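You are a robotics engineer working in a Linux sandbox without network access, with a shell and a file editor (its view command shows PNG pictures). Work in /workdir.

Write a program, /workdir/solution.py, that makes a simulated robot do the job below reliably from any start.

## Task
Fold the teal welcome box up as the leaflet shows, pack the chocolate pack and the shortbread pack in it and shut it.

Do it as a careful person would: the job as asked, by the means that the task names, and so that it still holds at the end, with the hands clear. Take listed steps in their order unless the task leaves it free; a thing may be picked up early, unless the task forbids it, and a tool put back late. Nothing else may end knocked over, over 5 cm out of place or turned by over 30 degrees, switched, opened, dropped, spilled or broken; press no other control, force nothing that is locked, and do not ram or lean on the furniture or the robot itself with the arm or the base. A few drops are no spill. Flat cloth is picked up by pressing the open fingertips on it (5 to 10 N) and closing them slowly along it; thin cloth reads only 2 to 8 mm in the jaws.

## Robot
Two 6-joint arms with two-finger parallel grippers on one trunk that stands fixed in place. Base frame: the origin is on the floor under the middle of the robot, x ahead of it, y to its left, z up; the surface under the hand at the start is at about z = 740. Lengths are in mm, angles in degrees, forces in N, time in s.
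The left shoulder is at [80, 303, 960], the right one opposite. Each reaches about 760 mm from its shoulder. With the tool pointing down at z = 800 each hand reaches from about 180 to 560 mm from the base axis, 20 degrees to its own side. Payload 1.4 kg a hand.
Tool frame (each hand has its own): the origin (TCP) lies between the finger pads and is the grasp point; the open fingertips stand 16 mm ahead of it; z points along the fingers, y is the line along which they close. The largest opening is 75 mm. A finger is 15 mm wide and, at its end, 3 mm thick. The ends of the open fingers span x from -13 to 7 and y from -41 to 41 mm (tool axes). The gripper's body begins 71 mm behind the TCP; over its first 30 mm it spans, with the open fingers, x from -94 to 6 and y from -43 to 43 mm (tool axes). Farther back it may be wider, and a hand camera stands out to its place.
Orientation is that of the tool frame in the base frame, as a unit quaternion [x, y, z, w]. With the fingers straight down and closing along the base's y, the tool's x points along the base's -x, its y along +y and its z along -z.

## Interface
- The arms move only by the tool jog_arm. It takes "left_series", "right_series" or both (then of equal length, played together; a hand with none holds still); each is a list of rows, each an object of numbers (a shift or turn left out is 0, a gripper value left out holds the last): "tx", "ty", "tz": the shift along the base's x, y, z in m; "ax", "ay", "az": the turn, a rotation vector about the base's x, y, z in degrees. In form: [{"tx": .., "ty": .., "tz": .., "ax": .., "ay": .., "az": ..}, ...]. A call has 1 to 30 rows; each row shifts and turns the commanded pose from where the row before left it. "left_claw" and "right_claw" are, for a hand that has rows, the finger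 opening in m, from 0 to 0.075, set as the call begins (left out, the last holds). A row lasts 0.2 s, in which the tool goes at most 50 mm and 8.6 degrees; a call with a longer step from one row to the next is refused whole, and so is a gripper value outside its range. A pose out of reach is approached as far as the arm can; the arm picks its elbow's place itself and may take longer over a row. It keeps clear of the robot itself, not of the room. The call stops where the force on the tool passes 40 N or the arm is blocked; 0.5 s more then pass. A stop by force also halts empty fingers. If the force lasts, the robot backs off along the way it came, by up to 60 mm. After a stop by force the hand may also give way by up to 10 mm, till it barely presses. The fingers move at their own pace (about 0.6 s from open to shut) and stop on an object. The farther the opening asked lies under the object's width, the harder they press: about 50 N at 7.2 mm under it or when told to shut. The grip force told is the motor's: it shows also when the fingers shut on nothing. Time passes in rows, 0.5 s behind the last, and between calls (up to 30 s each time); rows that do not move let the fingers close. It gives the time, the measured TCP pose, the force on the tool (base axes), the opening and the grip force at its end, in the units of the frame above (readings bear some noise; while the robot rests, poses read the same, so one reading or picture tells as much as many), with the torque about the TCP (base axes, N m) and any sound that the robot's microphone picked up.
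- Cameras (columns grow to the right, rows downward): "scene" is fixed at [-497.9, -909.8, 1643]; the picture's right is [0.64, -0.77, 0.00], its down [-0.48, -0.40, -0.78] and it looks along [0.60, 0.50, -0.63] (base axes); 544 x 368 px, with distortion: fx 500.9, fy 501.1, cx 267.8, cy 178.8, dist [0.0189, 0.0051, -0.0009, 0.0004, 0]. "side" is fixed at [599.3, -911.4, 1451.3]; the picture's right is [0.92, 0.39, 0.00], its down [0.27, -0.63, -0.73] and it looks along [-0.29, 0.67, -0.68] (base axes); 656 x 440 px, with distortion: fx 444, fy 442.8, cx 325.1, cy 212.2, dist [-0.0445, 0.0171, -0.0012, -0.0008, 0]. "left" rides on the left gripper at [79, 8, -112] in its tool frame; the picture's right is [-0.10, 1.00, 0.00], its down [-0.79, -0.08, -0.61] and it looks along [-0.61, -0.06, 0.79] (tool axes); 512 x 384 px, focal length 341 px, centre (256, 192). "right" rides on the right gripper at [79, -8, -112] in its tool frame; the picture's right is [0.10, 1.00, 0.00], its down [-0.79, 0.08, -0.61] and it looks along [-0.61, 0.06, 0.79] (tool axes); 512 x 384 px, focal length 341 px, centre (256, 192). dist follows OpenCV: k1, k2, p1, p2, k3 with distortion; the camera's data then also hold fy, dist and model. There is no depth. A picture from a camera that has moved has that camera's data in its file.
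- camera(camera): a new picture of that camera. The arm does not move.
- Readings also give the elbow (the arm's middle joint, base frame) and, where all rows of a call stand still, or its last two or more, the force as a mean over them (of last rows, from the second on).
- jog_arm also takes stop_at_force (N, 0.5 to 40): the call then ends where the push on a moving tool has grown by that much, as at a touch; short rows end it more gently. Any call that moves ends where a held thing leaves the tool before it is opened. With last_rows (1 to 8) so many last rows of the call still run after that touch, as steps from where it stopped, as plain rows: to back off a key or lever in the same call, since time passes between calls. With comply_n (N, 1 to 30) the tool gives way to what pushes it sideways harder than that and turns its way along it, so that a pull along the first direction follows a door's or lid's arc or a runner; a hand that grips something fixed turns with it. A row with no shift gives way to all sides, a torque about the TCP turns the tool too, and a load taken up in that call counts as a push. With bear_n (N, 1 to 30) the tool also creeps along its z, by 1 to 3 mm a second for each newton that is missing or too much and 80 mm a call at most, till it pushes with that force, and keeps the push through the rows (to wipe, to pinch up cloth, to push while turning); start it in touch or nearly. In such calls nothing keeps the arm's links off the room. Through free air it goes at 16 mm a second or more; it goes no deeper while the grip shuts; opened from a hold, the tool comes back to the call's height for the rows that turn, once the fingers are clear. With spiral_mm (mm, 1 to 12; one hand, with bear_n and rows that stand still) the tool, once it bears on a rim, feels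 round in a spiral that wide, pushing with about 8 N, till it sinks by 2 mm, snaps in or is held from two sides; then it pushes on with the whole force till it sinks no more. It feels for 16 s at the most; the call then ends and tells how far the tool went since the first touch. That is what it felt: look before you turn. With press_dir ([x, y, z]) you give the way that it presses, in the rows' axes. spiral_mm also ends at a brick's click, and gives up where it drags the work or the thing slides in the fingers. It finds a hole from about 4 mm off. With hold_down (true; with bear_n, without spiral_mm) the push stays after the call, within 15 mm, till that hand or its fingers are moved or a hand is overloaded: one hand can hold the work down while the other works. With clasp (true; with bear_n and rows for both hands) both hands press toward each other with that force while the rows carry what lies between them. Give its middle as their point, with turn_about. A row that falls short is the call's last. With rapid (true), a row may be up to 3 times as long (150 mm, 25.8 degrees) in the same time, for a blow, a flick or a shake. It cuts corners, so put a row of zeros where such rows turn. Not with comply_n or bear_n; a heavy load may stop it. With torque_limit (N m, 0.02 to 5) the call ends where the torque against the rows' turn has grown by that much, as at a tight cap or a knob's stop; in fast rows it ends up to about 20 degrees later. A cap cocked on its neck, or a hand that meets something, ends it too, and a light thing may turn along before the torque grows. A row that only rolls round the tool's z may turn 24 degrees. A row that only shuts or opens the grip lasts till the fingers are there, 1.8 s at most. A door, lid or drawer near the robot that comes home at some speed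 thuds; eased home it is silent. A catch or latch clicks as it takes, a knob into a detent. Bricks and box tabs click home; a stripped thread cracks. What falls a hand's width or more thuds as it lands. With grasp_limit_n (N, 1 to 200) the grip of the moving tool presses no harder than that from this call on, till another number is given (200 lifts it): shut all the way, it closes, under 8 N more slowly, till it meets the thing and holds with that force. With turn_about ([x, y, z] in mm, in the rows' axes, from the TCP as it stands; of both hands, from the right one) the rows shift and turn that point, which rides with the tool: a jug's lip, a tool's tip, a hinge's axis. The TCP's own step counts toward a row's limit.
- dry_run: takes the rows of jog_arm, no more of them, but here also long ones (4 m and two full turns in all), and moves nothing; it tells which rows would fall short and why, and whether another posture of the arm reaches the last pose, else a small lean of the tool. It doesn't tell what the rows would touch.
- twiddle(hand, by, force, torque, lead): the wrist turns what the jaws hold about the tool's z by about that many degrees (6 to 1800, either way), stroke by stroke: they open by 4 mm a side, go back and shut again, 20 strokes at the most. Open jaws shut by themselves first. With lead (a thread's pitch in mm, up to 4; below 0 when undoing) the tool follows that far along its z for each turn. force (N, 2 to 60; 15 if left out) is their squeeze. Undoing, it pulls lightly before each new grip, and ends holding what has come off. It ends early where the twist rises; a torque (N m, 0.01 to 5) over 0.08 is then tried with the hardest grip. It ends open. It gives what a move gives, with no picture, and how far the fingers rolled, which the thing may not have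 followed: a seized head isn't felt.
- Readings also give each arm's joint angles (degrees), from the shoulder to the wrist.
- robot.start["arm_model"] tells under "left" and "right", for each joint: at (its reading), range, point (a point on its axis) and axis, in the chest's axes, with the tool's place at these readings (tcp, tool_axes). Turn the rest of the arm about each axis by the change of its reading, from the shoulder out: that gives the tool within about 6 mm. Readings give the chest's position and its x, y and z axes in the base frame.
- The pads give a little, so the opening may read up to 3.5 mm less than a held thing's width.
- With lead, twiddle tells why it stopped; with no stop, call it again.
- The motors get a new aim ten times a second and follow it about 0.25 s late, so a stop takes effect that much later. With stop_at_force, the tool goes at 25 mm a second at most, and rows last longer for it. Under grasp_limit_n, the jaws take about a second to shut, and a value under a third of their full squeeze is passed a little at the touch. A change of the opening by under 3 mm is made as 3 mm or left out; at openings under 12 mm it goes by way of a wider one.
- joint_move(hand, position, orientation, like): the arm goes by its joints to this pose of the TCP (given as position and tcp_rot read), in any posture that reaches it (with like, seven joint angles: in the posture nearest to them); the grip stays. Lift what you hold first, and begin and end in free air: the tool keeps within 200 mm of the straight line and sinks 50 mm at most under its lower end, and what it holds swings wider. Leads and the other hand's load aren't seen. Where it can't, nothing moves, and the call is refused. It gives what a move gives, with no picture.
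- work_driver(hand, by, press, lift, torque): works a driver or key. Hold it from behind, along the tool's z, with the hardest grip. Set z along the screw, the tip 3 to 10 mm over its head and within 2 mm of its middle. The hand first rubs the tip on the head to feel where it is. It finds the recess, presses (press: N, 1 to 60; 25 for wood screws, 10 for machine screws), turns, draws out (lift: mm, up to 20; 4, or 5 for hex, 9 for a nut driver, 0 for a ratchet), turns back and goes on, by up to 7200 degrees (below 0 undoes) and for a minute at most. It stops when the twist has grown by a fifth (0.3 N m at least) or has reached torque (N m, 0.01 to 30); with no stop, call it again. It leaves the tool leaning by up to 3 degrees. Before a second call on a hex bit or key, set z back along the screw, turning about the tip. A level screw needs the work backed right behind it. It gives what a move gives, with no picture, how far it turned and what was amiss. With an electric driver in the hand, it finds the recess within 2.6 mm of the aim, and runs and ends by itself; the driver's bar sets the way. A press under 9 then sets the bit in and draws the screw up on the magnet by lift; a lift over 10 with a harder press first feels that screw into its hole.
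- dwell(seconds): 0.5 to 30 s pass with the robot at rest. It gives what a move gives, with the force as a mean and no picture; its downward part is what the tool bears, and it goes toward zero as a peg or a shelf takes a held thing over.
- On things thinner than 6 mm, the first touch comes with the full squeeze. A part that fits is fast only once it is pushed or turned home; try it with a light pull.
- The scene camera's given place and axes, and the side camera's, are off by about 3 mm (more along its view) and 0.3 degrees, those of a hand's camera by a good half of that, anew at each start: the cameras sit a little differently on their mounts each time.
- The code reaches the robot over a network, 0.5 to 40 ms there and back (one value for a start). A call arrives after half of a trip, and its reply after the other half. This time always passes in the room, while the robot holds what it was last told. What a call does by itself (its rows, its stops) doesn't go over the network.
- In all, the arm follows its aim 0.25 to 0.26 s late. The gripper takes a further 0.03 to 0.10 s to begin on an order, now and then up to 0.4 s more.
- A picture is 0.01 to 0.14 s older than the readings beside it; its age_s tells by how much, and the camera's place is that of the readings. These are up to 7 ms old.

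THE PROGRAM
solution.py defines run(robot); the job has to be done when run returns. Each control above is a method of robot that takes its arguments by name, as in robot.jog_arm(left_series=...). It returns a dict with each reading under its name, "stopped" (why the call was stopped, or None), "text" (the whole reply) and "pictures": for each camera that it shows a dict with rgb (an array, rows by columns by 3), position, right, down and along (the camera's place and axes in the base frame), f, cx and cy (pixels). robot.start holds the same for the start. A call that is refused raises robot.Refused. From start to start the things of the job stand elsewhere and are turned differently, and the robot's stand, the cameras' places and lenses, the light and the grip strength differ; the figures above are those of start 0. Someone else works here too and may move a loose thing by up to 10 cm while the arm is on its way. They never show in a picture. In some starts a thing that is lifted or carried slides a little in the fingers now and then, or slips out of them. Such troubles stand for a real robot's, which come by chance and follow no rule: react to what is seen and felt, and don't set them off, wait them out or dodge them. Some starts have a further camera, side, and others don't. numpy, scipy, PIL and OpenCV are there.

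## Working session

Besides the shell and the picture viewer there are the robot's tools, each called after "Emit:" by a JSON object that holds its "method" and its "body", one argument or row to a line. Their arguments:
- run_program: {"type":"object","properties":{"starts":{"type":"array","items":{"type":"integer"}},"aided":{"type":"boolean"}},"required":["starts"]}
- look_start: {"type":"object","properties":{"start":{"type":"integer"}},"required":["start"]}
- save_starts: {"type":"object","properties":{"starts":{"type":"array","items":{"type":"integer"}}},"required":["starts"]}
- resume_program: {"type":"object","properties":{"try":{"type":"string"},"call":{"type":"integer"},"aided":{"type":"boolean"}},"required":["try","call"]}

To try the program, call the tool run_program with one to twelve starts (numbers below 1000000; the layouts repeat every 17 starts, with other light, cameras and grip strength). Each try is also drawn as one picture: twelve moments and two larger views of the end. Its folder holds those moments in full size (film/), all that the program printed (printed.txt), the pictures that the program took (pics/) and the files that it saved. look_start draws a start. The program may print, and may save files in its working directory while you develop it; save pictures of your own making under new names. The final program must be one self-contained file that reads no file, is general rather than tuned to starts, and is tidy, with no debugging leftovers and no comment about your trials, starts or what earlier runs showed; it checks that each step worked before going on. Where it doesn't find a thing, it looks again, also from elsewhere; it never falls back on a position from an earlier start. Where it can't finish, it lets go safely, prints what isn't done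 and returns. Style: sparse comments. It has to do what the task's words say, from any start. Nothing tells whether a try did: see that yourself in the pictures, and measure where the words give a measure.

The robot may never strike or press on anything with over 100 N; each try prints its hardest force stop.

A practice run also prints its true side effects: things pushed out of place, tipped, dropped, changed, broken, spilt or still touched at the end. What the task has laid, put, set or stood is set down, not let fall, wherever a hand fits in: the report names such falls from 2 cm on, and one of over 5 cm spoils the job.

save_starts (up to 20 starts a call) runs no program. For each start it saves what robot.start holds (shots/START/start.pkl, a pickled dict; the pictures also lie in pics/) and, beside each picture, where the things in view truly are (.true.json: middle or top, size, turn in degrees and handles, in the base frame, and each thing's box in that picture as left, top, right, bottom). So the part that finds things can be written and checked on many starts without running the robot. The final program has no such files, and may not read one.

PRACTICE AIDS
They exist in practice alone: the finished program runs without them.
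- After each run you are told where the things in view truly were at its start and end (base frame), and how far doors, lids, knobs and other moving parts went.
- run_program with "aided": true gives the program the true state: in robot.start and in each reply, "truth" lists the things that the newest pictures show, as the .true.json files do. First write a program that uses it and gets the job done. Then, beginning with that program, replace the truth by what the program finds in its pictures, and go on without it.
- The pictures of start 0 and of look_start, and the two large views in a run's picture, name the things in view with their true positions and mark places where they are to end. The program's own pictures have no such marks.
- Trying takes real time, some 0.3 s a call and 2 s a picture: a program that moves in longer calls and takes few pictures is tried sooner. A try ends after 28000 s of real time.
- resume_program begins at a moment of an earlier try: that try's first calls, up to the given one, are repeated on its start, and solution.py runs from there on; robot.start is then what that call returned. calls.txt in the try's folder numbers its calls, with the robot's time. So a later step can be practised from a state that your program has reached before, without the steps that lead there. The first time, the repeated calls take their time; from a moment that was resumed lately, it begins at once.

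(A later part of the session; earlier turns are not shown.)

```bash
cd /workdir/dev; wc -l *.py; cat build.sh; cat kin.py arm.py
```

```text
    23 a1.py
    13 a10.py
    16 a11.py
    16 a12.py
    24 a2.py
    28 a3.py
    26 a4.py
    24 a5.py
    17 a6.py
    25 a7.py
    12 a8.py
    10 a9.py
   273 arm.py
    97 box.py
    68 box0.py
    44 e1.py
    47 e2.py
    22 e3.py
    25 f1.py
   253 folds.py
    43 geo.py
    60 harness.py
   153 job.py
    24 k0.py
    92 kin.py
    24 mock.py
    14 o1.py
     6 o2.py
    16 off.py
   171 old_folds.py
   208 old_folds2.py
   115 plan.py
    49 rect.py
   303 see.py
    28 t1.py
    17 t2.py
    29 x0.py
    39 x1.py
    28 x2.py
    43 x3.py
    47 x4.py
    20 x5.py
    20 x6.py
    22 x7.py
    16 x8.py
    17 xb.py
  2667 total
#!/bin/bash
# usage: build.sh files...
cd /workdir/dev
cat kin.py arm.py box.py see.py plan.py job.py folds.py "$@" | grep -vE '^from (kin|arm|box|see|job|plan|folds) import \*' > ../solution.py
python3 -m py_compile ../solution.py && rm -rf ../__pycache__
import numpy as np
import cv2
from scipy.spatial.transform import Rotation as Rot

TABLE = 740.0
SIGN = {'left': 1.0, 'right': -1.0}
Q_LO = np.radians([-148, -88, -88, -88, -88, -118])
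Q_HI = np.radians([148, 118, 85, 88, 88, 118])
TOOL0 = np.array([[0, 0, 1], [0, 1, 0], [-1, 0, 0.0]])
DOWN = np.diag([-1.0, 1, -1])


def rx(a):
    c, s = np.cos(a), np.sin(a)
    return np.array([[1, 0, 0], [0, c, -s], [0, s, c]])


def ry(a):
    c, s = np.cos(a), np.sin(a)
    return np.array([[c, 0, s], [0, 1, 0], [-s, 0, c]])


def rz(a):
    c, s = np.cos(a), np.sin(a)
    return np.array([[c, -s, 0], [s, c, 0], [0, 0, 1]])


def rot(v):
    return cv2.Rodrigues(np.asarray(v, float))[0]


def rotvec(R):
    return Rot.from_matrix(R).as_rotvec()


def unit(v):
    v = np.asarray(v, float)
    return v / np.linalg.norm(v)


def chain(hand, q):
    """Joint origins, joint axes and the tool pose for six joint angles."""
    p0 = np.array([60.0, 300 * SIGN[hand], 960])
    R0 = rz(q[0])
    p1 = p0 + 20 * R0[:, 0]
    R1 = R0 @ ry(q[1])
    p2 = p1 + 264 * R1[:, 2]
    R2 = R1 @ ry(q[2])
    p3 = p2 + R2 @ [245, 0, 60]
    R3 = R2 @ ry(q[3])
    p4 = p3 + 74 * R3[:, 0]
    R4 = R3 @ rz(q[4])
    R5 = R4 @ rx(q[5])
    axes = np.array([R0[:, 2], R0[:, 1], R0[:, 1], R0[:, 1], R3[:, 2], R4[:, 0]])
    return np.array([p0, p1, p2, p3, p4, p4]), axes, p4 + R5 @ [166.3, 0, -44], R5 @ TOOL0


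def fk(hand, q):
    return chain(hand, q)[2:]


def ik(hand, p, R):
    """Joint angles for a tool pose, and the least distance to a joint limit in radians."""
    w = p - 44 * R[:, 0] - 166.3 * R[:, 2] - [60, 300 * SIGN[hand], 960]
    q0 = np.arctan2(w[1], w[0])
    B = rz(q0).T
    w, M = B @ w, B @ R @ TOOL0.T
    q4 = np.arcsin(np.clip(M[1, 0], -1, 1))
    pitch = np.arctan2(-M[2, 0], M[0, 0])
    if pitch < -np.pi / 2:
        pitch += 2 * np.pi
    N = (ry(pitch) @ rz(q4)).T @ M
    q5 = np.arctan2(N[2, 1], N[1, 1])
    x, z = w[0] - 20 - 74 * np.cos(pitch), w[2] + 74 * np.sin(pitch)
    a, b, d = 264.0, np.hypot(245, 60), np.hypot(x, z)
    bend = np.arccos(np.clip((d * d - a * a - b * b) / (2 * a * b), -1, 1))
    q1 = np.arctan2(x, z) - np.arctan2(b * np.sin(bend), a + b * np.cos(bend))
    q2 = bend - np.arctan2(245, 60)
    q = np.array([q0, q1, q2, pitch - q1 - q2, q4, q5])
    margin = min((q - Q_LO).min(), (Q_HI - q).min(), (a + b - 4 - d) / 100)
    return q, margin


def read_pose(reply, hand):
    return (np.array(reply[hand + '_position'], float),
            Rot.from_quat(reply[hand + '_tcp_rot']).as_matrix())


def read_joints(reply, hand):
    j = np.radians(reply[hand + '_joint angles'])
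    s = SIGN[hand]
    return np.array([-s * j[0], j[1], j[3] - np.pi / 2, j[4], s * (j[5] - np.pi / 2), -s * j[6]])
from kin import *
from functools import lru_cache

# ---------------------------------------------------------------- arms

RAD = np.pi / 180
UP = np.array([0, 0, 1.0])
# Calibration: joint zeros, base shift, base tilt, sag, backlash, link lengths, camera shift and turn.
CAL_MEAN = np.r_[np.zeros(11), np.array([0.05, 0, 0.5, 0.5]) * RAD, np.full(6, -0.1 * RAD), np.zeros(10)]
CAL_SD = np.r_[np.array([2, 1.5, 1.5, 3.5, 3.5, 3.5]) * RAD, 10, 10, 10, 0.5 * RAD, 0.5 * RAD,
               np.array([0.12, 0.12, 0.6, 0.6]) * RAD, np.full(6, 0.08 * RAD), 1.5, 1.5, 1.5, 1.5,
               1.2, 1.2, 1.2, np.full(3, 0.2 * RAD)]
STIFF = np.array([80, 80, 80, 10, 10, 10.0])
# How far each joint trails its command: by friction, by friction under load, at rest, and by sag under load.
TRAIL_MEAN = np.array([[0.45, 1.55, 0.9, 1.15, 1.2, 0.8], [0, 0.3, 0, 0, 0, 0], [0, -0.2, 0.3, -0.15, 0, 0], [0] * 6]).T * RAD
TRAIL_SD = np.array([[0.15, 0.3, 0.25, 0.3, 0.3, 0.25], [0.01, 0.2, 0.05, 0.1, 0.05, 0.05],
                     [0.05, 0.5, 0.6, 0.3, 0.1, 0.1], [0.01, 0.3, 0.2, 0.3, 0.15, 0.15]]).T * RAD
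LOAD_MID, LOAD_SPAN = np.array([0, 7.5, 4.6, 0.3, 0, 0]), np.array([1, 4, 1, 0.6, 0.4, 0.4])


JITTER = np.array([0.08, 0.1, 0.2, 0.12, 0.1, 0.1]) * RAD
JOINT_SETS = [np.array([k >> j & 1 for j in range(6)], bool) for k in range(1, 64)]


def gravity(hand, q):
    return joint_loads(hand, tuple(q))


@lru_cache(8)
def joint_loads(hand, q):
    o, axes, _, R = chain(hand, q)
    centres = np.array([(o[1] + o[2]) / 2, (o[2] + o[3]) / 2, (o[3] + o[4]) / 2,
                        o[4] + 20 * R[:, 2], o[4] + 75 * R[:, 2]])
    weight = np.array([14.4, 9.6, 4.6, 3.9, 6.9]) / 1000
    lever = [weight[max(j - 1, 0):] @ (centres[max(j - 1, 0):] - o[j]) for j in range(6)]
    return np.array([a[1] * m[0] - a[0] * m[1] for a, m in zip(axes, lever)])


def jacobian(hand, q, point=(0, 0, 0)):
    o, axes, p, R = chain(hand, q)
    return np.vstack([np.cross(axes, p + R @ point - o).T, axes.T])


def real_fk(hand, q, cal, way=0.0):
    """The true tool pose at the motor readings q, the joints having last moved in the sense of way."""
    load = gravity(hand, q)
    q = q + cal[:6] + cal[15:21] * way
    q[1:5] += cal[11:15] * load[1:5]
    R = rx(cal[9]) @ ry(cal[10]) @ rz(q[0])
    p = np.array([60, 300 * SIGN[hand], 960]) + cal[6:9] + 20 * R[:, 0]
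    R = R @ ry(q[1])
    p = p + (264 + cal[21]) * R[:, 2]
    R = R @ ry(q[2])
    p = p + R @ [245 + cal[22], 0, 60]
    R = R @ ry(q[3])
    p = p + (74 + cal[23]) * R[:, 0]
    R = R @ rz(q[4]) @ rx(q[5])
    return p + R @ [166.3 + cal[24], 0, -44], R @ TOOL0


def finger_points(width, side):
    """Convex pieces of one finger, in the tool frame."""
    levels = [(16, -5, 3), (0, -20, 6.5), (-40, -57, 20), (-58, -94, 27), (-72, -94, 27)]
    rings = [[(x, side * (width / 2 + y), z) for x in (6.5, x0) for y in (0, thick)] for z, x0, thick in levels]
    return [np.array(a + b, float) for a, b in zip(rings, rings[1:])]


def cuboid(lo, hi):
    return np.array([(x, y, z) for x in (lo[0], hi[0]) for y in (lo[1], hi[1]) for z in (lo[2], hi[2])], float)


def hand_pieces(width):
    half = max(45, width / 2 + 27)
    return finger_points(width, 1) + finger_points(width, -1) + [
        cuboid((-94, -half, -101), (7, half, -60)), cuboid((-80, -32, -200), (-13, 32, -101)),
        cuboid((-15, -14, -131), (75, 14, -117)), cuboid((72, -24, -142), (106, 24, -106))]


class Arm:
    def __init__(self, hand, start):
        self.hand = hand
        self.cal = CAL_MEAN.copy()
        self.trail, self.trail_var = TRAIL_MEAN.copy(), np.array([np.diag(sd ** 2) for sd in TRAIL_SD])
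        self.cmd = read_pose(start, hand)
        self.synced = True
        self.read(start)
        self.aim, self.push = self.q.copy(), np.zeros(6)
        p, R = self.cmd
        cam = start['pictures'][hand]
        self.mount = (R.T @ (cam['position'] - p), R.T @ camera_axes(cam))

    def read(self, reply):
        self.q = ik(self.hand, *read_pose(reply, self.hand))[0]
        self.width, self.grip = reply[self.hand + '_width'], reply[self.hand + '_grip_force']
        self.force = np.array(reply[self.hand + '_wrist_force'])
        self.behind = ik(self.hand, *self.cmd)[0] - self.q
        lag, sag = self.band(self.q)
        self.way = np.clip((self.behind - sag) / (0.3 * lag), -1, 1)

    def band(self, q):
        """Half the width and the middle of the band of commands that leave each joint standing at q."""
        load = (gravity(self.hand, q) - LOAD_MID) / LOAD_SPAN
        return self.trail[:, 0] + self.trail[:, 1] * load, self.trail[:, 2] + self.trail[:, 3] * load

    def learn(self, moved):
        """Refine the bands after a free move that ended with these joint steps."""
        load = (gravity(self.hand, self.q) - LOAD_MID) / LOAD_SPAN
        for j in np.flatnonzero(np.abs(moved) > 0.7 * RAD):
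            h = np.array([self.push[j], self.push[j] * load[j], 1, load[j]])
            gain = self.trail_var[j] @ h / (h @ self.trail_var[j] @ h + (0.25 * RAD) ** 2)
            self.trail[j] += gain * np.clip(self.behind[j] - h @ self.trail[j], -RAD, RAD)
            self.trail_var[j] += np.diag([1, 0, 4, 0]) * (0.02 * RAD) ** 2 - np.outer(gain, h @ self.trail_var[j])

    def pose(self):
        return real_fk(self.hand, self.q, self.cal, self.way)

    def camera(self, cal):
        p, R = real_fk(self.hand, self.q, cal, self.way)
        return p + R @ (self.mount[0] + cal[25:28]), R @ rot(cal[28:31]) @ self.mount[1]

    def solve(self, p, R):
        """Motor angles that bring the true tool to this pose, and their margin."""
        pn, Rn = np.array(p, float), R
        for _ in range(4):
            q = ik(self.hand, pn, Rn)[0]
            pt, Rt = real_fk(self.hand, q, self.cal)
            pn, Rn = pn + p - pt, R @ Rt.T @ Rn
        return ik(self.hand, pn, Rn)

    def strain(self, q, force, point=(0, 0, 16)):
        """How far the joints' commands must lead for a push, kept short of what counts as a blocked arm."""
        lead = jacobian(self.hand, q, point)[:3].T @ force / 1000 / STIFF
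        return lead * min(1, 88 / (np.linalg.norm(jacobian(self.hand, q)[:3] @ lead) + 1e-9))

    def command(self, q, force=None, point=(0, 0, 16)):
        """The command that leads the joints to q against their friction, with a push of the tool's point on top."""
        self.push = np.clip(self.push + (q - self.aim) / (0.08 * RAD), -1, 1)
        self.aim = q
        strain = np.zeros(6)
        if force is not None:
            strain = self.strain(q, force, point)
            if force[2] < -2:
                self.push[1] = 1
        lag, sag = self.band(q)
        return np.clip(q + strain + lag * self.push + sag, Q_LO + 0.02, Q_HI - 0.02)

    def row(self, q):
        p, R = fk(self.hand, q)
        step = np.r_[(p - self.cmd[0]) / 1000, np.degrees(rotvec(R @ self.cmd[1].T))]
        self.cmd = (p, R)
        return step


def camera_axes(cam):
    return Rot.from_matrix(np.c_[cam['right'], cam['down'], cam['along']]).as_matrix()


def between(a, b, t):
    return a[0] + (np.asarray(b[0], float) - a[0]) * t, rot(rotvec(b[1] @ a[1].T) * t) @ a[1]


def line(a, b, step=25.0, turn=5.0):
    """Poses from a (left out) to b, at most step mm and turn degrees apart."""
    n = max(np.linalg.norm(np.subtract(b[0], a[0])) / step, np.linalg.norm(rotvec(b[1] @ a[1].T)) / RAD / turn, 1)
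    n = int(np.ceil(n))
    return [between(a, b, (k + 1) / n) for k in range(n)]


class Rig:
    """Both arms, moved by true tool poses."""

    def __init__(self, robot):
        self.robot = robot
        self.arms = {h: Arm(h, robot.start) for h in SIGN}
        self.heard = ''

    def take(self, reply):
        for arm in self.arms.values():
            if arm.hand + '_position' in reply:
                arm.read(reply)
        self.heard += ' '.join(s for s in reply['text'].split('\n') if 'sound' in s or 'heard' in s)
        return reply

    def sync(self, arm):
        p, R = fk(arm.hand, arm.q)
        arm.cmd, arm.synced = (p, R), True
        arm.aim, arm.push = arm.q.copy(), np.zeros(6)
        self.take(self.robot.joint_move(hand=arm.hand, position=p.tolist(),
                                        orientation=Rot.from_matrix(R).as_quat().tolist()))

    def play(self, commands, claws=None, rest=1, **options):
        """Send joint commands, a list for each hand; those of two hands are played together."""
        n = max(len(c) for c in commands.values())
        steps = {h: [] for h in commands}
        for k in range(n):
            new = {h: self.arms[h].row(c[min(k, len(c) - 1)]) for h, c in commands.items()}
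            parts = int(np.ceil(max(max(np.linalg.norm(s[:3]) / 0.048, np.linalg.norm(s[3:]) / 8.4, 1e-9)
                                    for s in new.values())))
            for h, s in new.items():
                steps[h] += [s / parts] * parts
        for h in steps:
            steps[h] += [np.zeros(6)] * rest
        for k in range(0, len(next(iter(steps.values()))), 30):
            args = {h + '_series': [dict(zip(('tx', 'ty', 'tz', 'ax', 'ay', 'az'), map(float, s))) for s in rows[k:k + 30]]
                    for h, rows in steps.items()}
            args.update({h + '_claw': w / 1000 for h, w in (claws or {}).items()})
            reply = self.take(self.robot.jog_arm(**args, **options))
            if reply['stopped'] or 'out of reach' in reply['text']:
                for h in commands:
                    self.arms[h].synced = False
                return False
        return True

    def follow(self, paths, claws=None, force=None, rest=1, point=(0, 0, 16), **options):
        """Lead the hands through true poses, one each row."""
        commands = {}
        for h, path in paths.items():
            arm = self.arms[h]
            if not arm.synced:
                self.sync(arm)
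            commands[h] = [arm.command(arm.solve(*pose[:2])[0], pose[2] if len(pose) > 2 else (force or {}).get(h), point)
                           for pose in path]
        return self.play(commands, claws, rest, **options)

    def target(self, hand):
        arm = self.arms[hand]
        return real_fk(hand, arm.aim if arm.synced else arm.q, arm.cal)

    def go(self, hand, p, R, step=25.0, turn=5.0, claw=None, force=None, rest=1, **options):
        return self.follow({hand: line(self.target(hand), (p, R), step, turn)}, None if claw is None else {hand: claw},
                           {hand: force}, rest, **options)

    def grip(self, hand, width, rows=3, **options):
        return self.play({hand: [ik(hand, *self.arms[hand].cmd)[0]]}, {hand: width}, rows - 1, **options)

    def land(self, hand, p, R, point, rise=12.0, within=1.8, care=np.diag([1.0, 1, 0])):
        """Set a point of the hand down, and again with a correction while the readings put it beside its place."""
        shift = np.zeros(3)
        for k in range(5):
            self.go(hand, p + shift + rise * UP, R, 12, rest=0)
            self.go(hand, p + shift - 3 * UP, R, 5)
            at, axes = self.arms[hand].pose()
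            error = care @ (p + R @ point - at - axes @ point)
            if np.linalg.norm(error) < within + 0.3 * k:
                break
            shift += 0.85 * error
        return error

    def settle(self, hand, p, R, within=1.0, tries=5, point=(0, 0, 16), lever=25):
        """Bring a point of a free hand to its place by the readings, with the joints that answer best."""
        arm = self.arms[hand]
        goal = p + R @ point
        for k in range(tries + 1):
            at, axes = arm.pose()
            error = np.r_[goal - at - axes @ point, lever * rotvec(R @ axes.T)]
            if np.linalg.norm(error) < within or k == tries:
                return np.linalg.norm(error)
            J = jacobian(hand, arm.q, point) * np.repeat([1, lever], 3)[:, None]
            lag, sag = arm.band(arm.q)
            taut = (arm.behind - sag) / lag
            reach = np.linalg.norm(J[:3], axis=0)
            best = (np.inf, None)
            for use in JOINT_SETS:
                step = np.zeros(6)
                step[use] = np.linalg.solve(J[:, use].T @ J[:, use] + 100 * np.eye(use.sum()), J[:, use].T @ error)
                doubt = JITTER * reach * np.where(taut * np.sign(step) > 0.6, 1, 1.6) * use
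                cost = ((J @ step - error) ** 2).sum() + (doubt ** 2).sum()
                best = min(best, (cost, step), key=lambda b: b[0])
            step, now = best[1], arm.q + arm.behind
            fresh = arm.q + step + sag + 0.9 * lag * np.sign(step)
            nudge = np.where(taut * np.sign(step) > 0.8, now + step, fresh)
            arm.aim, arm.push = arm.q + step, np.where(step != 0, np.sign(step), np.clip(taut, -1, 1))
            self.play({hand: [np.where(step != 0, nudge, now)]})
```

```bash
cd /workdir/dev; cat box.py see.py
```

```text
from arm import *

# ---------------------------------------------------------------- the box

HALF = 1.5
FLOOR = TABLE + HALF


def mirrored(points):
    return [(-x, y) for x, y in points][::-1]


def make_panels():
    """Name: parent, a point of the crease, the crease's axis, outline on the flat blank (x right, y to the lid)."""
    def both(half):
        return half + mirrored(half)
    panels = {
        'base': (None, None, None, both([(91.5, -81.5), (91.5, 81.5)])),
        'front': ('base', (0, -81.5), (-1, 0), both([(92, -130.7), (92, -81.5)])),
        'top': ('front', (0, -130.7), (-1, 0), both([(88.5, -137.4), (88.5, -130.7)])),
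        'inner': ('top', (0, -137.4), (-1, 0),
                  both([(34, -185.5), (35, -188.6), (66, -188.6), (67, -185.5), (86, -185.5), (88.5, -137.4)])),
        'back': ('base', (0, 81.5), (1, 0), both([(91, 81.5), (91, 130.6)])),
        'lid': ('back', (0, 130.6), (1, 0), both([(87.2, 130.6), (87.2, 283.7)])),
        'flap': ('lid', (0, 283.7), (1, 0), both([(82.3, 283.7), (71, 324.5)]))}
    halves = {
        'side': ('base', (91.5, 0), (0, -1), [(91.5, -78.3), (140.7, -78.3), (140.7, 78.3), (91.5, 78.3)]),
        'front ear': ('side', (0, -78.3), (-1, 0), [(95, -139), (129, -139), (138.7, -118.2), (138.7, -78.3), (95, -78.3)]),
        'back ear': ('side', (0, 78.3), (1, 0), [(95, 78.3), (138.7, 78.3), (138.7, 114), (129, 135), (95, 135)]),
        'wing': ('lid', (87.2, 0), (0, -1),
                 [(87.2, 137.3), (99.6, 141), (110.2, 152), (120.4, 168), (128, 182), (128, 262), (87.2, 277.3)])}
    for sign, mark in ((1, '+'), (-1, '-')):
        for name, (parent, at, axis, outline) in halves.items():
            panels[name + mark] = (parent + mark if parent == 'side' else parent, (sign * at[0], at[1]),
                                   (axis[0], sign * axis[1]), outline if sign > 0 else mirrored(outline))
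    return panels


PANELS = make_panels()
NAMES = list(PANELS)
CREASES = NAMES[1:]
OUTLINES = [np.array([(x, y, 0.0) for x, y in PANELS[n][3]]) for n in NAMES]
MOVED_BY = np.zeros((len(NAMES), len(CREASES)), bool)
for _k, _name in enumerate(CREASES):
    MOVED_BY[_k + 1] = MOVED_BY[NAMES.index(PANELS[_name][0])]
    MOVED_BY[_k + 1, _k] = True


def panel_frames(place, angles):
    """Rotation and shift of each panel from the flat blank to the room; place is x, y and yaw."""
    Rs, ts = [rz(place[2])], [np.array([place[0], place[1], FLOOR])]
    for name, angle in zip(CREASES, angles):
        parent, at, axis, _ = PANELS[name]
        k, at = NAMES.index(parent), np.array([*at, 0.0])
        turn = rot(np.array([*axis, 0.0]) * angle)
        Rs.append(Rs[k] @ turn)
        ts.append(ts[k] + Rs[k] @ (at - turn @ at))
    return np.array(Rs), np.array(ts)


def edge_samples(step=5.0):
    """Points on the panels' edges: panel, point, outward normal, and the crease that the edge lies on or -1."""
    out = []
    for k, outline in enumerate(OUTLINES):
        for a, b in zip(outline, np.roll(outline, -1, 0)):
            length = np.linalg.norm(b - a)
            along = (b - a) / length
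            normal = np.array([along[1], -along[0], 0])
            crease = -1
            for c, name in enumerate(CREASES):
                parent, at, axis, _ = PANELS[name]
                on_line = all(abs((e[0] - at[0]) * axis[1] - (e[1] - at[1]) * axis[0]) < 0.01 for e in (a, b))
                if on_line and NAMES[k] in (name, parent):
                    crease = c
            if length > 11:
                out += [(k, a + along * t, normal, crease) for t in np.linspace(3, length - 3, int(length / step))]
    return [np.array(column) for column in zip(*out)]


EDGE_PANEL, EDGE_POINT, EDGE_NORMAL, EDGE_CREASE = edge_samples()
BLANK = np.full((560, 320), -1, np.int16)
for _k, _outline in enumerate(OUTLINES):
    cv2.fillPoly(BLANK, [np.int32(np.round((_outline[:, :2] + [160, 210]) * 16))], _k, shift=4)


def first_hit(origin, rays, Rs, ts, skip=None):
    """Along rays from one point: the multiple of the ray at which it first meets a panel, and that panel."""
    best, which = np.full(len(rays), np.inf), np.full(len(rays), -1)
    for k in range(len(NAMES)):
        o, d = (origin - ts[k]) @ Rs[k], rays @ Rs[k]
        s = -o[2] / np.where(np.abs(d[:, 2]) < 1e-9, 1e-9, d[:, 2])
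        cell = np.clip(np.round(o[:2] + s[:, None] * d[:, :2] + [160, 210]), 0, [319, 559]).astype(int)
        hit = (s > 0) & (s < best) & (BLANK[cell[:, 1], cell[:, 0]] == k)
        if skip is not None:
            hit &= skip != k
        best[hit], which[hit] = s[hit], k
    return best, which
from box import *

# ---------------------------------------------------------------- pictures


class View:
    """A picture with its camera."""

    def __init__(self, picture, C=None, R=None):
        self.C = np.array(picture['position'], float) if C is None else C
        self.R = camera_axes(picture) if R is None else R
        self.focal = np.array([picture['f'], picture.get('fy', picture['f'])])
        self.centre = np.array([picture['cx'], picture['cy']])
        self.dist = np.array(picture.get('dist', np.zeros(5)), float)
        self.rgb = cv2.GaussianBlur(picture['rgb'].astype(np.float32), (0, 0), 0.7)
        self.size = np.array(self.rgb.shape[1::-1])
        red, green = self.rgb[..., 0], self.rgb[..., 1]
        self.teal = (green - red) / (green + red + 6)
        self.hidden = np.zeros(red.shape, np.uint8)

    def project(self, points):
        d = (points - self.C) @ self.R
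        depth = d[..., 2]
        xy = d[..., :2] / np.maximum(depth, 1.0)[..., None]
        if self.dist.any():
            k1, k2, p1, p2, _ = self.dist
            x, y = xy[..., 0], xy[..., 1]
            r = np.minimum(x * x + y * y, 1.5)
            k = 1 + k1 * r + k2 * r * r
            xy = np.stack([x * k + 2 * p1 * x * y + p2 * (r + 2 * x * x),
                           y * k + p1 * (r + 2 * y * y) + 2 * p2 * x * y], -1)
        return xy * self.focal + self.centre, depth

    def rays(self, uv):
        xy = (np.asarray(uv, float) - self.centre) / self.focal
        if self.dist.any():
            xy = cv2.undistortPoints(xy.reshape(-1, 1, 2), np.eye(3), self.dist).reshape(xy.shape)
        return np.concatenate([xy, np.ones(xy.shape[:-1] + (1,))], -1) @ self.R.T

    def on_plane(self, uv, z):
        rays = self.rays(uv)
        return self.C + rays * (z - self.C[2]) / np.minimum(rays[..., 2:], -1e-3)

    def inside(self, uv, depth, border=3):
        return (depth > 20) & (uv > border).all(-1) & (uv < self.size - border).all(-1)

    def fill(self, image, points, value=1, offset=0, hull=False):
        """Paint a polygon or a convex body, cut off before the camera."""
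        depth = (points - self.C) @ self.R[:, 2] - 15
        n = len(points)
        pairs = [(i, j) for i in range(n) for j in range(n) if i != j] if hull and depth.min() < 0 else \
            [(i, (i + 1) % n) for i in range(n)]
        kept = []
        for i, j in pairs:
            if depth[i] > 0:
                kept.append(points[i])
            if depth[i] * depth[j] < 0:
                kept.append(points[i] + (points[j] - points[i]) * depth[i] / (depth[i] - depth[j]))
        if len(kept) > 2:
            uv = np.int32(np.clip(self.project(np.array(kept))[0] + offset - 0.5, -3e4, 3e4) * 8)
            cv2.fillPoly(image, [cv2.convexHull(uv) if hull else uv], value, shift=3)

    def hide_arms(self, arms, own=None):
        self.hidden[:] = 0
        for hand, arm in arms.items():
            mask = np.zeros_like(self.hidden)
            p, R = arm.pose()
            pieces = hand_pieces(arm.width)
            for piece in pieces[:-3] if hand == own else pieces:
                self.fill(mask, piece @ R.T + p, hull=True)
            if hand != own:
                joints = chain(hand, arm.q)[0]
                ball = cuboid([-42] * 3, [42] * 3)
                for a, b in zip(joints[:4], joints[1:5]):
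                    self.fill(mask, np.vstack([a + ball, b + ball]), hull=True)
            self.hidden |= cv2.dilate(mask, np.ones((9, 9), np.uint8))
        if own is None:
            self.fill(self.hidden, PLATFORM, hull=True)


PLATFORM = cuboid((-130, -420, 850), (125, 420, 900))


def sample(image, uv):
    flat = (uv.reshape(-1, uv.shape[-2], 2) - 0.5).astype(np.float32)
    out = cv2.remap(image, flat[..., 0], flat[..., 1], cv2.INTER_LINEAR, borderMode=cv2.BORDER_REPLICATE)
    return out.reshape(uv.shape[:-1] + image.shape[2:])


def silhouette(view, Rs, ts, pad=0):
    image = np.zeros(tuple(view.size[::-1] + 2 * pad), np.uint8)
    for outline, R, t in zip(OUTLINES, Rs, ts):
        view.fill(image, outline @ R.T + t, offset=pad)
    return image


def teal_level(view):
    strong = view.teal[(view.teal > 0.2) & (view.hidden == 0)]
    return 0.5 * np.median(strong) if len(strong) > 200 else 0.18


def turn_camera_onto_box(view, place, angles, pad=72):
    """Turn a poorly known camera so that the model covers the teal in its picture."""
    Rs, ts = panel_frames(place, angles)
    votes = np.where(view.hidden > 0, 0, np.where(view.teal > teal_level(view), 1, -1)).astype(np.float32)
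    votes = cv2.resize(votes, None, fx=0.25, fy=0.25, interpolation=cv2.INTER_AREA)
    start, best = view.R, (-np.inf, view.R)
    for roll in np.arange(-9, 10, 3) * RAD:
        view.R = start @ rz(roll)
        model = cv2.resize(np.float32(silhouette(view, Rs, ts, pad)), None, fx=0.25, fy=0.25, interpolation=cv2.INTER_AREA)
        score = cv2.matchTemplate(model, votes, cv2.TM_CCORR)
        score -= 0.03 * ((np.indices(score.shape) - pad // 4) ** 2).sum(0)
        _, value, _, at = cv2.minMaxLoc(score)
        if value > best[0]:
            shift = (np.array(at) * 4 - pad) / view.focal
            best = (value, view.R @ ry(shift[0]) @ rx(-shift[1]))
    view.R = best[1]


def visible_edges(view, place, angles):
    """The model's edge points that the camera should see, and how they shift with the unknowns."""
    Rs, ts = panel_frames(place, angles)
    use = (EDGE_CREASE < 0) | (np.abs(angles[EDGE_CREASE]) > 0.5)
    panel, crease = EDGE_PANEL[use], EDGE_CREASE[use]
    point = np.einsum('nij,nj->ni', Rs[panel], EDGE_POINT[use]) + ts[panel]
    normal, face = np.einsum('nij,nj->ni', Rs[panel], EDGE_NORMAL[use]), Rs[panel][:, :, 2]
    ray = point - view.C
    out = np.cross(ray, np.cross(face, normal))
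    out /= np.linalg.norm(out, axis=1)[:, None] + 1e-9
    out *= np.sign((out * normal).sum(1))[:, None]
    lean = (out * face).sum(1)
    point = point + HALF * np.where((crease < 0)[:, None], np.sign(lean)[:, None] * face, out)
    uv, depth = view.project(point)
    keep = view.inside(uv, depth, 5) & (np.abs(lean) < 0.985)
    panel, crease, point, out, uv, depth = (a[keep] for a in (panel, crease, point, out, uv, depth))
    ray = point - view.C
    span = np.linalg.norm(ray, axis=1)
    pixel = (depth / view.focal[0])[:, None]
    clear = first_hit(view.C, ray - out * (HALF + 2 * pixel), Rs, ts, panel)[0] > 1 - 3 / span
    clear &= first_hit(view.C, ray, Rs, ts, panel)[0] > 1 - 6 / span
    behind = np.minimum(first_hit(view.C, ray + out * 1.5 * pixel, Rs, ts)[0],
                        first_hit(view.C, ray + out * 5 * pixel, Rs, ts)[0])
    outer = np.isinf(behind)
    keep = clear & (outer | ((behind - 1) * span > 8))
    panel, point, out, uv, outer = (a[keep] for a in (panel, point, out, uv, outer))
    slope = np.stack([view.project(point + 0.1 * e)[0] - uv for e in np.eye(3)], -1) * 10
    tangent = np.einsum('nij,nj->ni', slope, np.cross(out, point - view.C))
    n = np.c_[tangent[:, 1], -tangent[:, 0]]
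    n /= np.linalg.norm(n, axis=1)[:, None] + 1e-9
    n *= np.sign((np.einsum('nij,nj->ni', slope, out) * n).sum(1))[:, None]
    g = np.einsum('ni,nij->nj', n, slope)
    J = np.zeros((len(uv), 9 + len(CREASES)))
    J[:, :3], J[:, 3:6] = -g, -np.cross(point - view.C, g)
    J[:, 6:8], J[:, 8] = g[:, :2], np.cross(point - ts[0], g)[:, 2]
    for c, name in enumerate(CREASES):
        _, at, axis, _ = PANELS[name]
        arm = point - Rs[c + 1] @ [*at, 0] - ts[c + 1]
        J[:, 9 + c] = MOVED_BY[panel, c] * (np.cross(arm, g) @ (Rs[c + 1] @ [*axis, 0]))
    return uv, n, outer, J, panel


def find_edges(view, uv, n, outer, reach):
    """Offset along n to the picture's edge near each point, and whether there is one."""
    far = int(np.ceil(reach.max())) + 4
    s = np.arange(-far, far + 0.1, 0.5)
    spots = uv[:, None] + n[:, None] * s[:, None]
    red, teal = sample(view.rgb[..., 0], spots), sample(view.teal, spots)
    bad = (sample(view.hidden, spots) > 0) | ~view.inside(spots, 100, 1)
    s, level = s[6:-6], teal_level(view)
    step = red[:, 7:-5] - red[:, 5:-7]
    valid = (teal[:, :-12] > level) & (teal[:, 12:] < 0.8 * level) & ~bad[:, :-12] & ~bad[:, 12:]
    score = np.where(valid & (np.abs(s) <= reach[:, None]), step / (red[:, 6:-6] + 10), 0)
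    score *= 1 - 0.4 * np.minimum(np.abs(s) / reach[:, None], 1)
    k = score.argmax(1)
    weight = np.maximum(step, 0) ** 2 * (np.abs(np.arange(len(s)) - k[:, None]) <= 4)
    return (weight * s).sum(1) / (weight.sum(1) + 1e-9), outer & (score.max(1) > 0.08)


class Belief:
    """Joint Gaussian estimate of both arms' calibration, the fixed cameras, the box's place and its creases."""
    SLOT = {'left': slice(0, 31), 'right': slice(31, 62), 'scene': slice(62, 68), 'side': slice(68, 74)}
    BOX = slice(74, 77 + len(CREASES))

    def __init__(self, arms):
        self.arms = arms
        fixed = np.r_[3, 3, 3, np.full(3, 0.3 * RAD)]
        self.x = np.r_[CAL_MEAN, CAL_MEAN, np.zeros(15 + len(CREASES))]
        self.P = np.diag(np.r_[CAL_SD, CAL_SD, fixed, fixed, 10, 10, 0.05, np.full(len(CREASES), 1e-3)] ** 2)

    @property
    def place(self):
        return self.x[74:77]

    @property
    def angles(self):
        return self.x[77:]

    def angle(self, name):
        return self.angles[CREASES.index(name)] / RAD

    def loosen(self, mm=0.0, turn=0.0):
        self.P[[74, 75, 76], [74, 75, 76]] += np.array([mm, mm, turn * RAD]) ** 2

    def expect(self, name, degrees, spread):
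        k = 77 + CREASES.index(name)
        self.x[k], self.P[k], self.P[:, k] = degrees * RAD, 0, 0
        self.P[k, k] = (spread * RAD) ** 2

    def camera(self, name, picture, values):
        if name in self.arms:
            return self.arms[name].camera(values)
        return picture['position'] + values[:3], rot(values[3:]) @ camera_axes(picture)

    def view(self, name, picture):
        view = View(picture, *self.camera(name, picture, self.x[self.SLOT[name]]))
        view.hide_arms(self.arms, name if name in self.arms else None)
        return view

    def sensitivity(self, name, picture):
        """How the camera's pose, the box's place and the creases follow from the state."""
        slot = self.SLOT[name]
        C0, R0 = self.camera(name, picture, self.x[slot])
        A = np.zeros((9 + len(CREASES), len(self.x)))
        A[6:, self.BOX] = np.eye(3 + len(CREASES))
        for k in range(slot.start, slot.stop):
            values = self.x[slot].copy()
            values[k - slot.start] += 1e-4
            C, R = self.camera(name, picture, values)
            D = R @ R0.T
            A[:6, k] = np.r_[C - C0, D[2, 1], D[0, 2], D[1, 0]] * 1e4
        return A

    def update(self, name, picture):
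        """Fit the model to a picture. Returns the view and the share of the expected edges that was found."""
        view = self.view(name, picture)
        C0, R0, box0 = view.C, view.R, self.x[self.BOX].copy()
        A = self.sensitivity(name, picture)
        S = A @ self.P @ A.T
        vague = np.sqrt(np.trace(S[3:6, 3:6]))
        if name in self.arms:
            S[:6, :6] += np.diag(np.r_[np.full(3, 0.6 + 150 * vague ** 2), np.full(3, 0.12 * RAD + 0.3 * vague ** 2)] ** 2)
        else:
            S[:6, :6] += np.diag(np.r_[np.full(3, 0.2), np.full(3, 0.02 * RAD)] ** 2)
        y = np.zeros(len(S))
        if vague > 1.5 * RAD:
            turn_camera_onto_box(view, box0[:3], box0[3:])
            y[3:6] = rotvec(view.R @ R0.T)
        prior, share, after = np.linalg.inv(S), 0.0, S
        for limit in (22, 16, 11, 7, 5, 3, 2.5):
            view.C, view.R = C0 + y[:3], rot(y[3:6]) @ R0
            uv, n, outer, J, _ = visible_edges(view, box0[:3] + y[6:9], box0[3:] + y[9:])
            if len(uv) < 10:
                return view, 0.0
            reach = np.clip(3.5 * np.sqrt(((J @ S) * J).sum(1)), 2.5, limit)
            offset, found = find_edges(view, uv, n, outer, reach)
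            move = np.zeros(len(y))
            for _ in range(3):
                weight = found / (1 + ((offset - J @ move) / (0.25 * reach)) ** 2) / (0.6 + 0.1 * reach) ** 2
                after = np.linalg.inv(J.T @ (J * weight[:, None]) + prior)
                move = after @ (J.T @ (weight * offset) - prior @ y)
            y += move
            shown = outer & (sample(view.hidden, (uv + 4 * n)[:, None])[:, 0] == 0)
            good = found & (np.abs(offset - J @ move) < 1.2)
            share = good.sum() / max(shown.sum(), 20)
        view.C, view.R = C0 + y[:3], rot(y[3:6]) @ R0
        view.marks = (uv, good, outer, y @ prior @ y)
        if share > 0.5:
            K = self.P @ A.T @ prior
            self.x += K @ y
            self.P -= K @ (S - after) @ K.T
            self.P = (self.P + self.P.T) / 2
            for hand, arm in self.arms.items():
                arm.cal = self.x[self.SLOT[hand]].copy()
        return view, share


GRID_ORIGIN, GRID_STEP, GRID_SHAPE = np.array([-100.0, -900.0]), 4.0, (300, 420)


def table_grid(z=TABLE):
    cells = np.indices(GRID_SHAPE).transpose(1, 2, 0) * GRID_STEP + GRID_ORIGIN
    return np.concatenate([cells, np.full(GRID_SHAPE + (1,), z)], -1)


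def find_blank(views):
    """Place of the flat blank from pictures of the table, and the share of it that shows teal."""
    votes = np.zeros(GRID_SHAPE, np.float32)
    for view in views:
        uv, depth = view.project(table_grid())
        seen = view.inside(uv, depth) & (sample(view.hidden, uv) == 0)
        votes += seen * np.where(sample(view.teal, uv) > teal_level(view), 1, -1)
    votes = np.pad(np.clip(votes, -1, 1), 90)
    best = (-np.inf, None, 1)
    for yaw in np.arange(0, 360, 3) * RAD:
        model = np.zeros((181, 181), np.float32)
        for outline in OUTLINES:
            cv2.fillPoly(model, [np.int32(((outline @ rz(yaw).T)[:, 1::-1] / GRID_STEP + 90) * 8)], 1, shift=3)
        area = model.sum()
        model -= 0.5 * (cv2.dilate(model, np.ones((9, 9), np.uint8)) - model)
        _, value, _, at = cv2.minMaxLoc(cv2.matchTemplate(votes, model, cv2.TM_CCORR))
        if value > best[0]:
            best = (value, np.r_[GRID_ORIGIN + GRID_STEP * np.array(at[::-1]), yaw], area)
    return best[1], best[0] / best[2]
```

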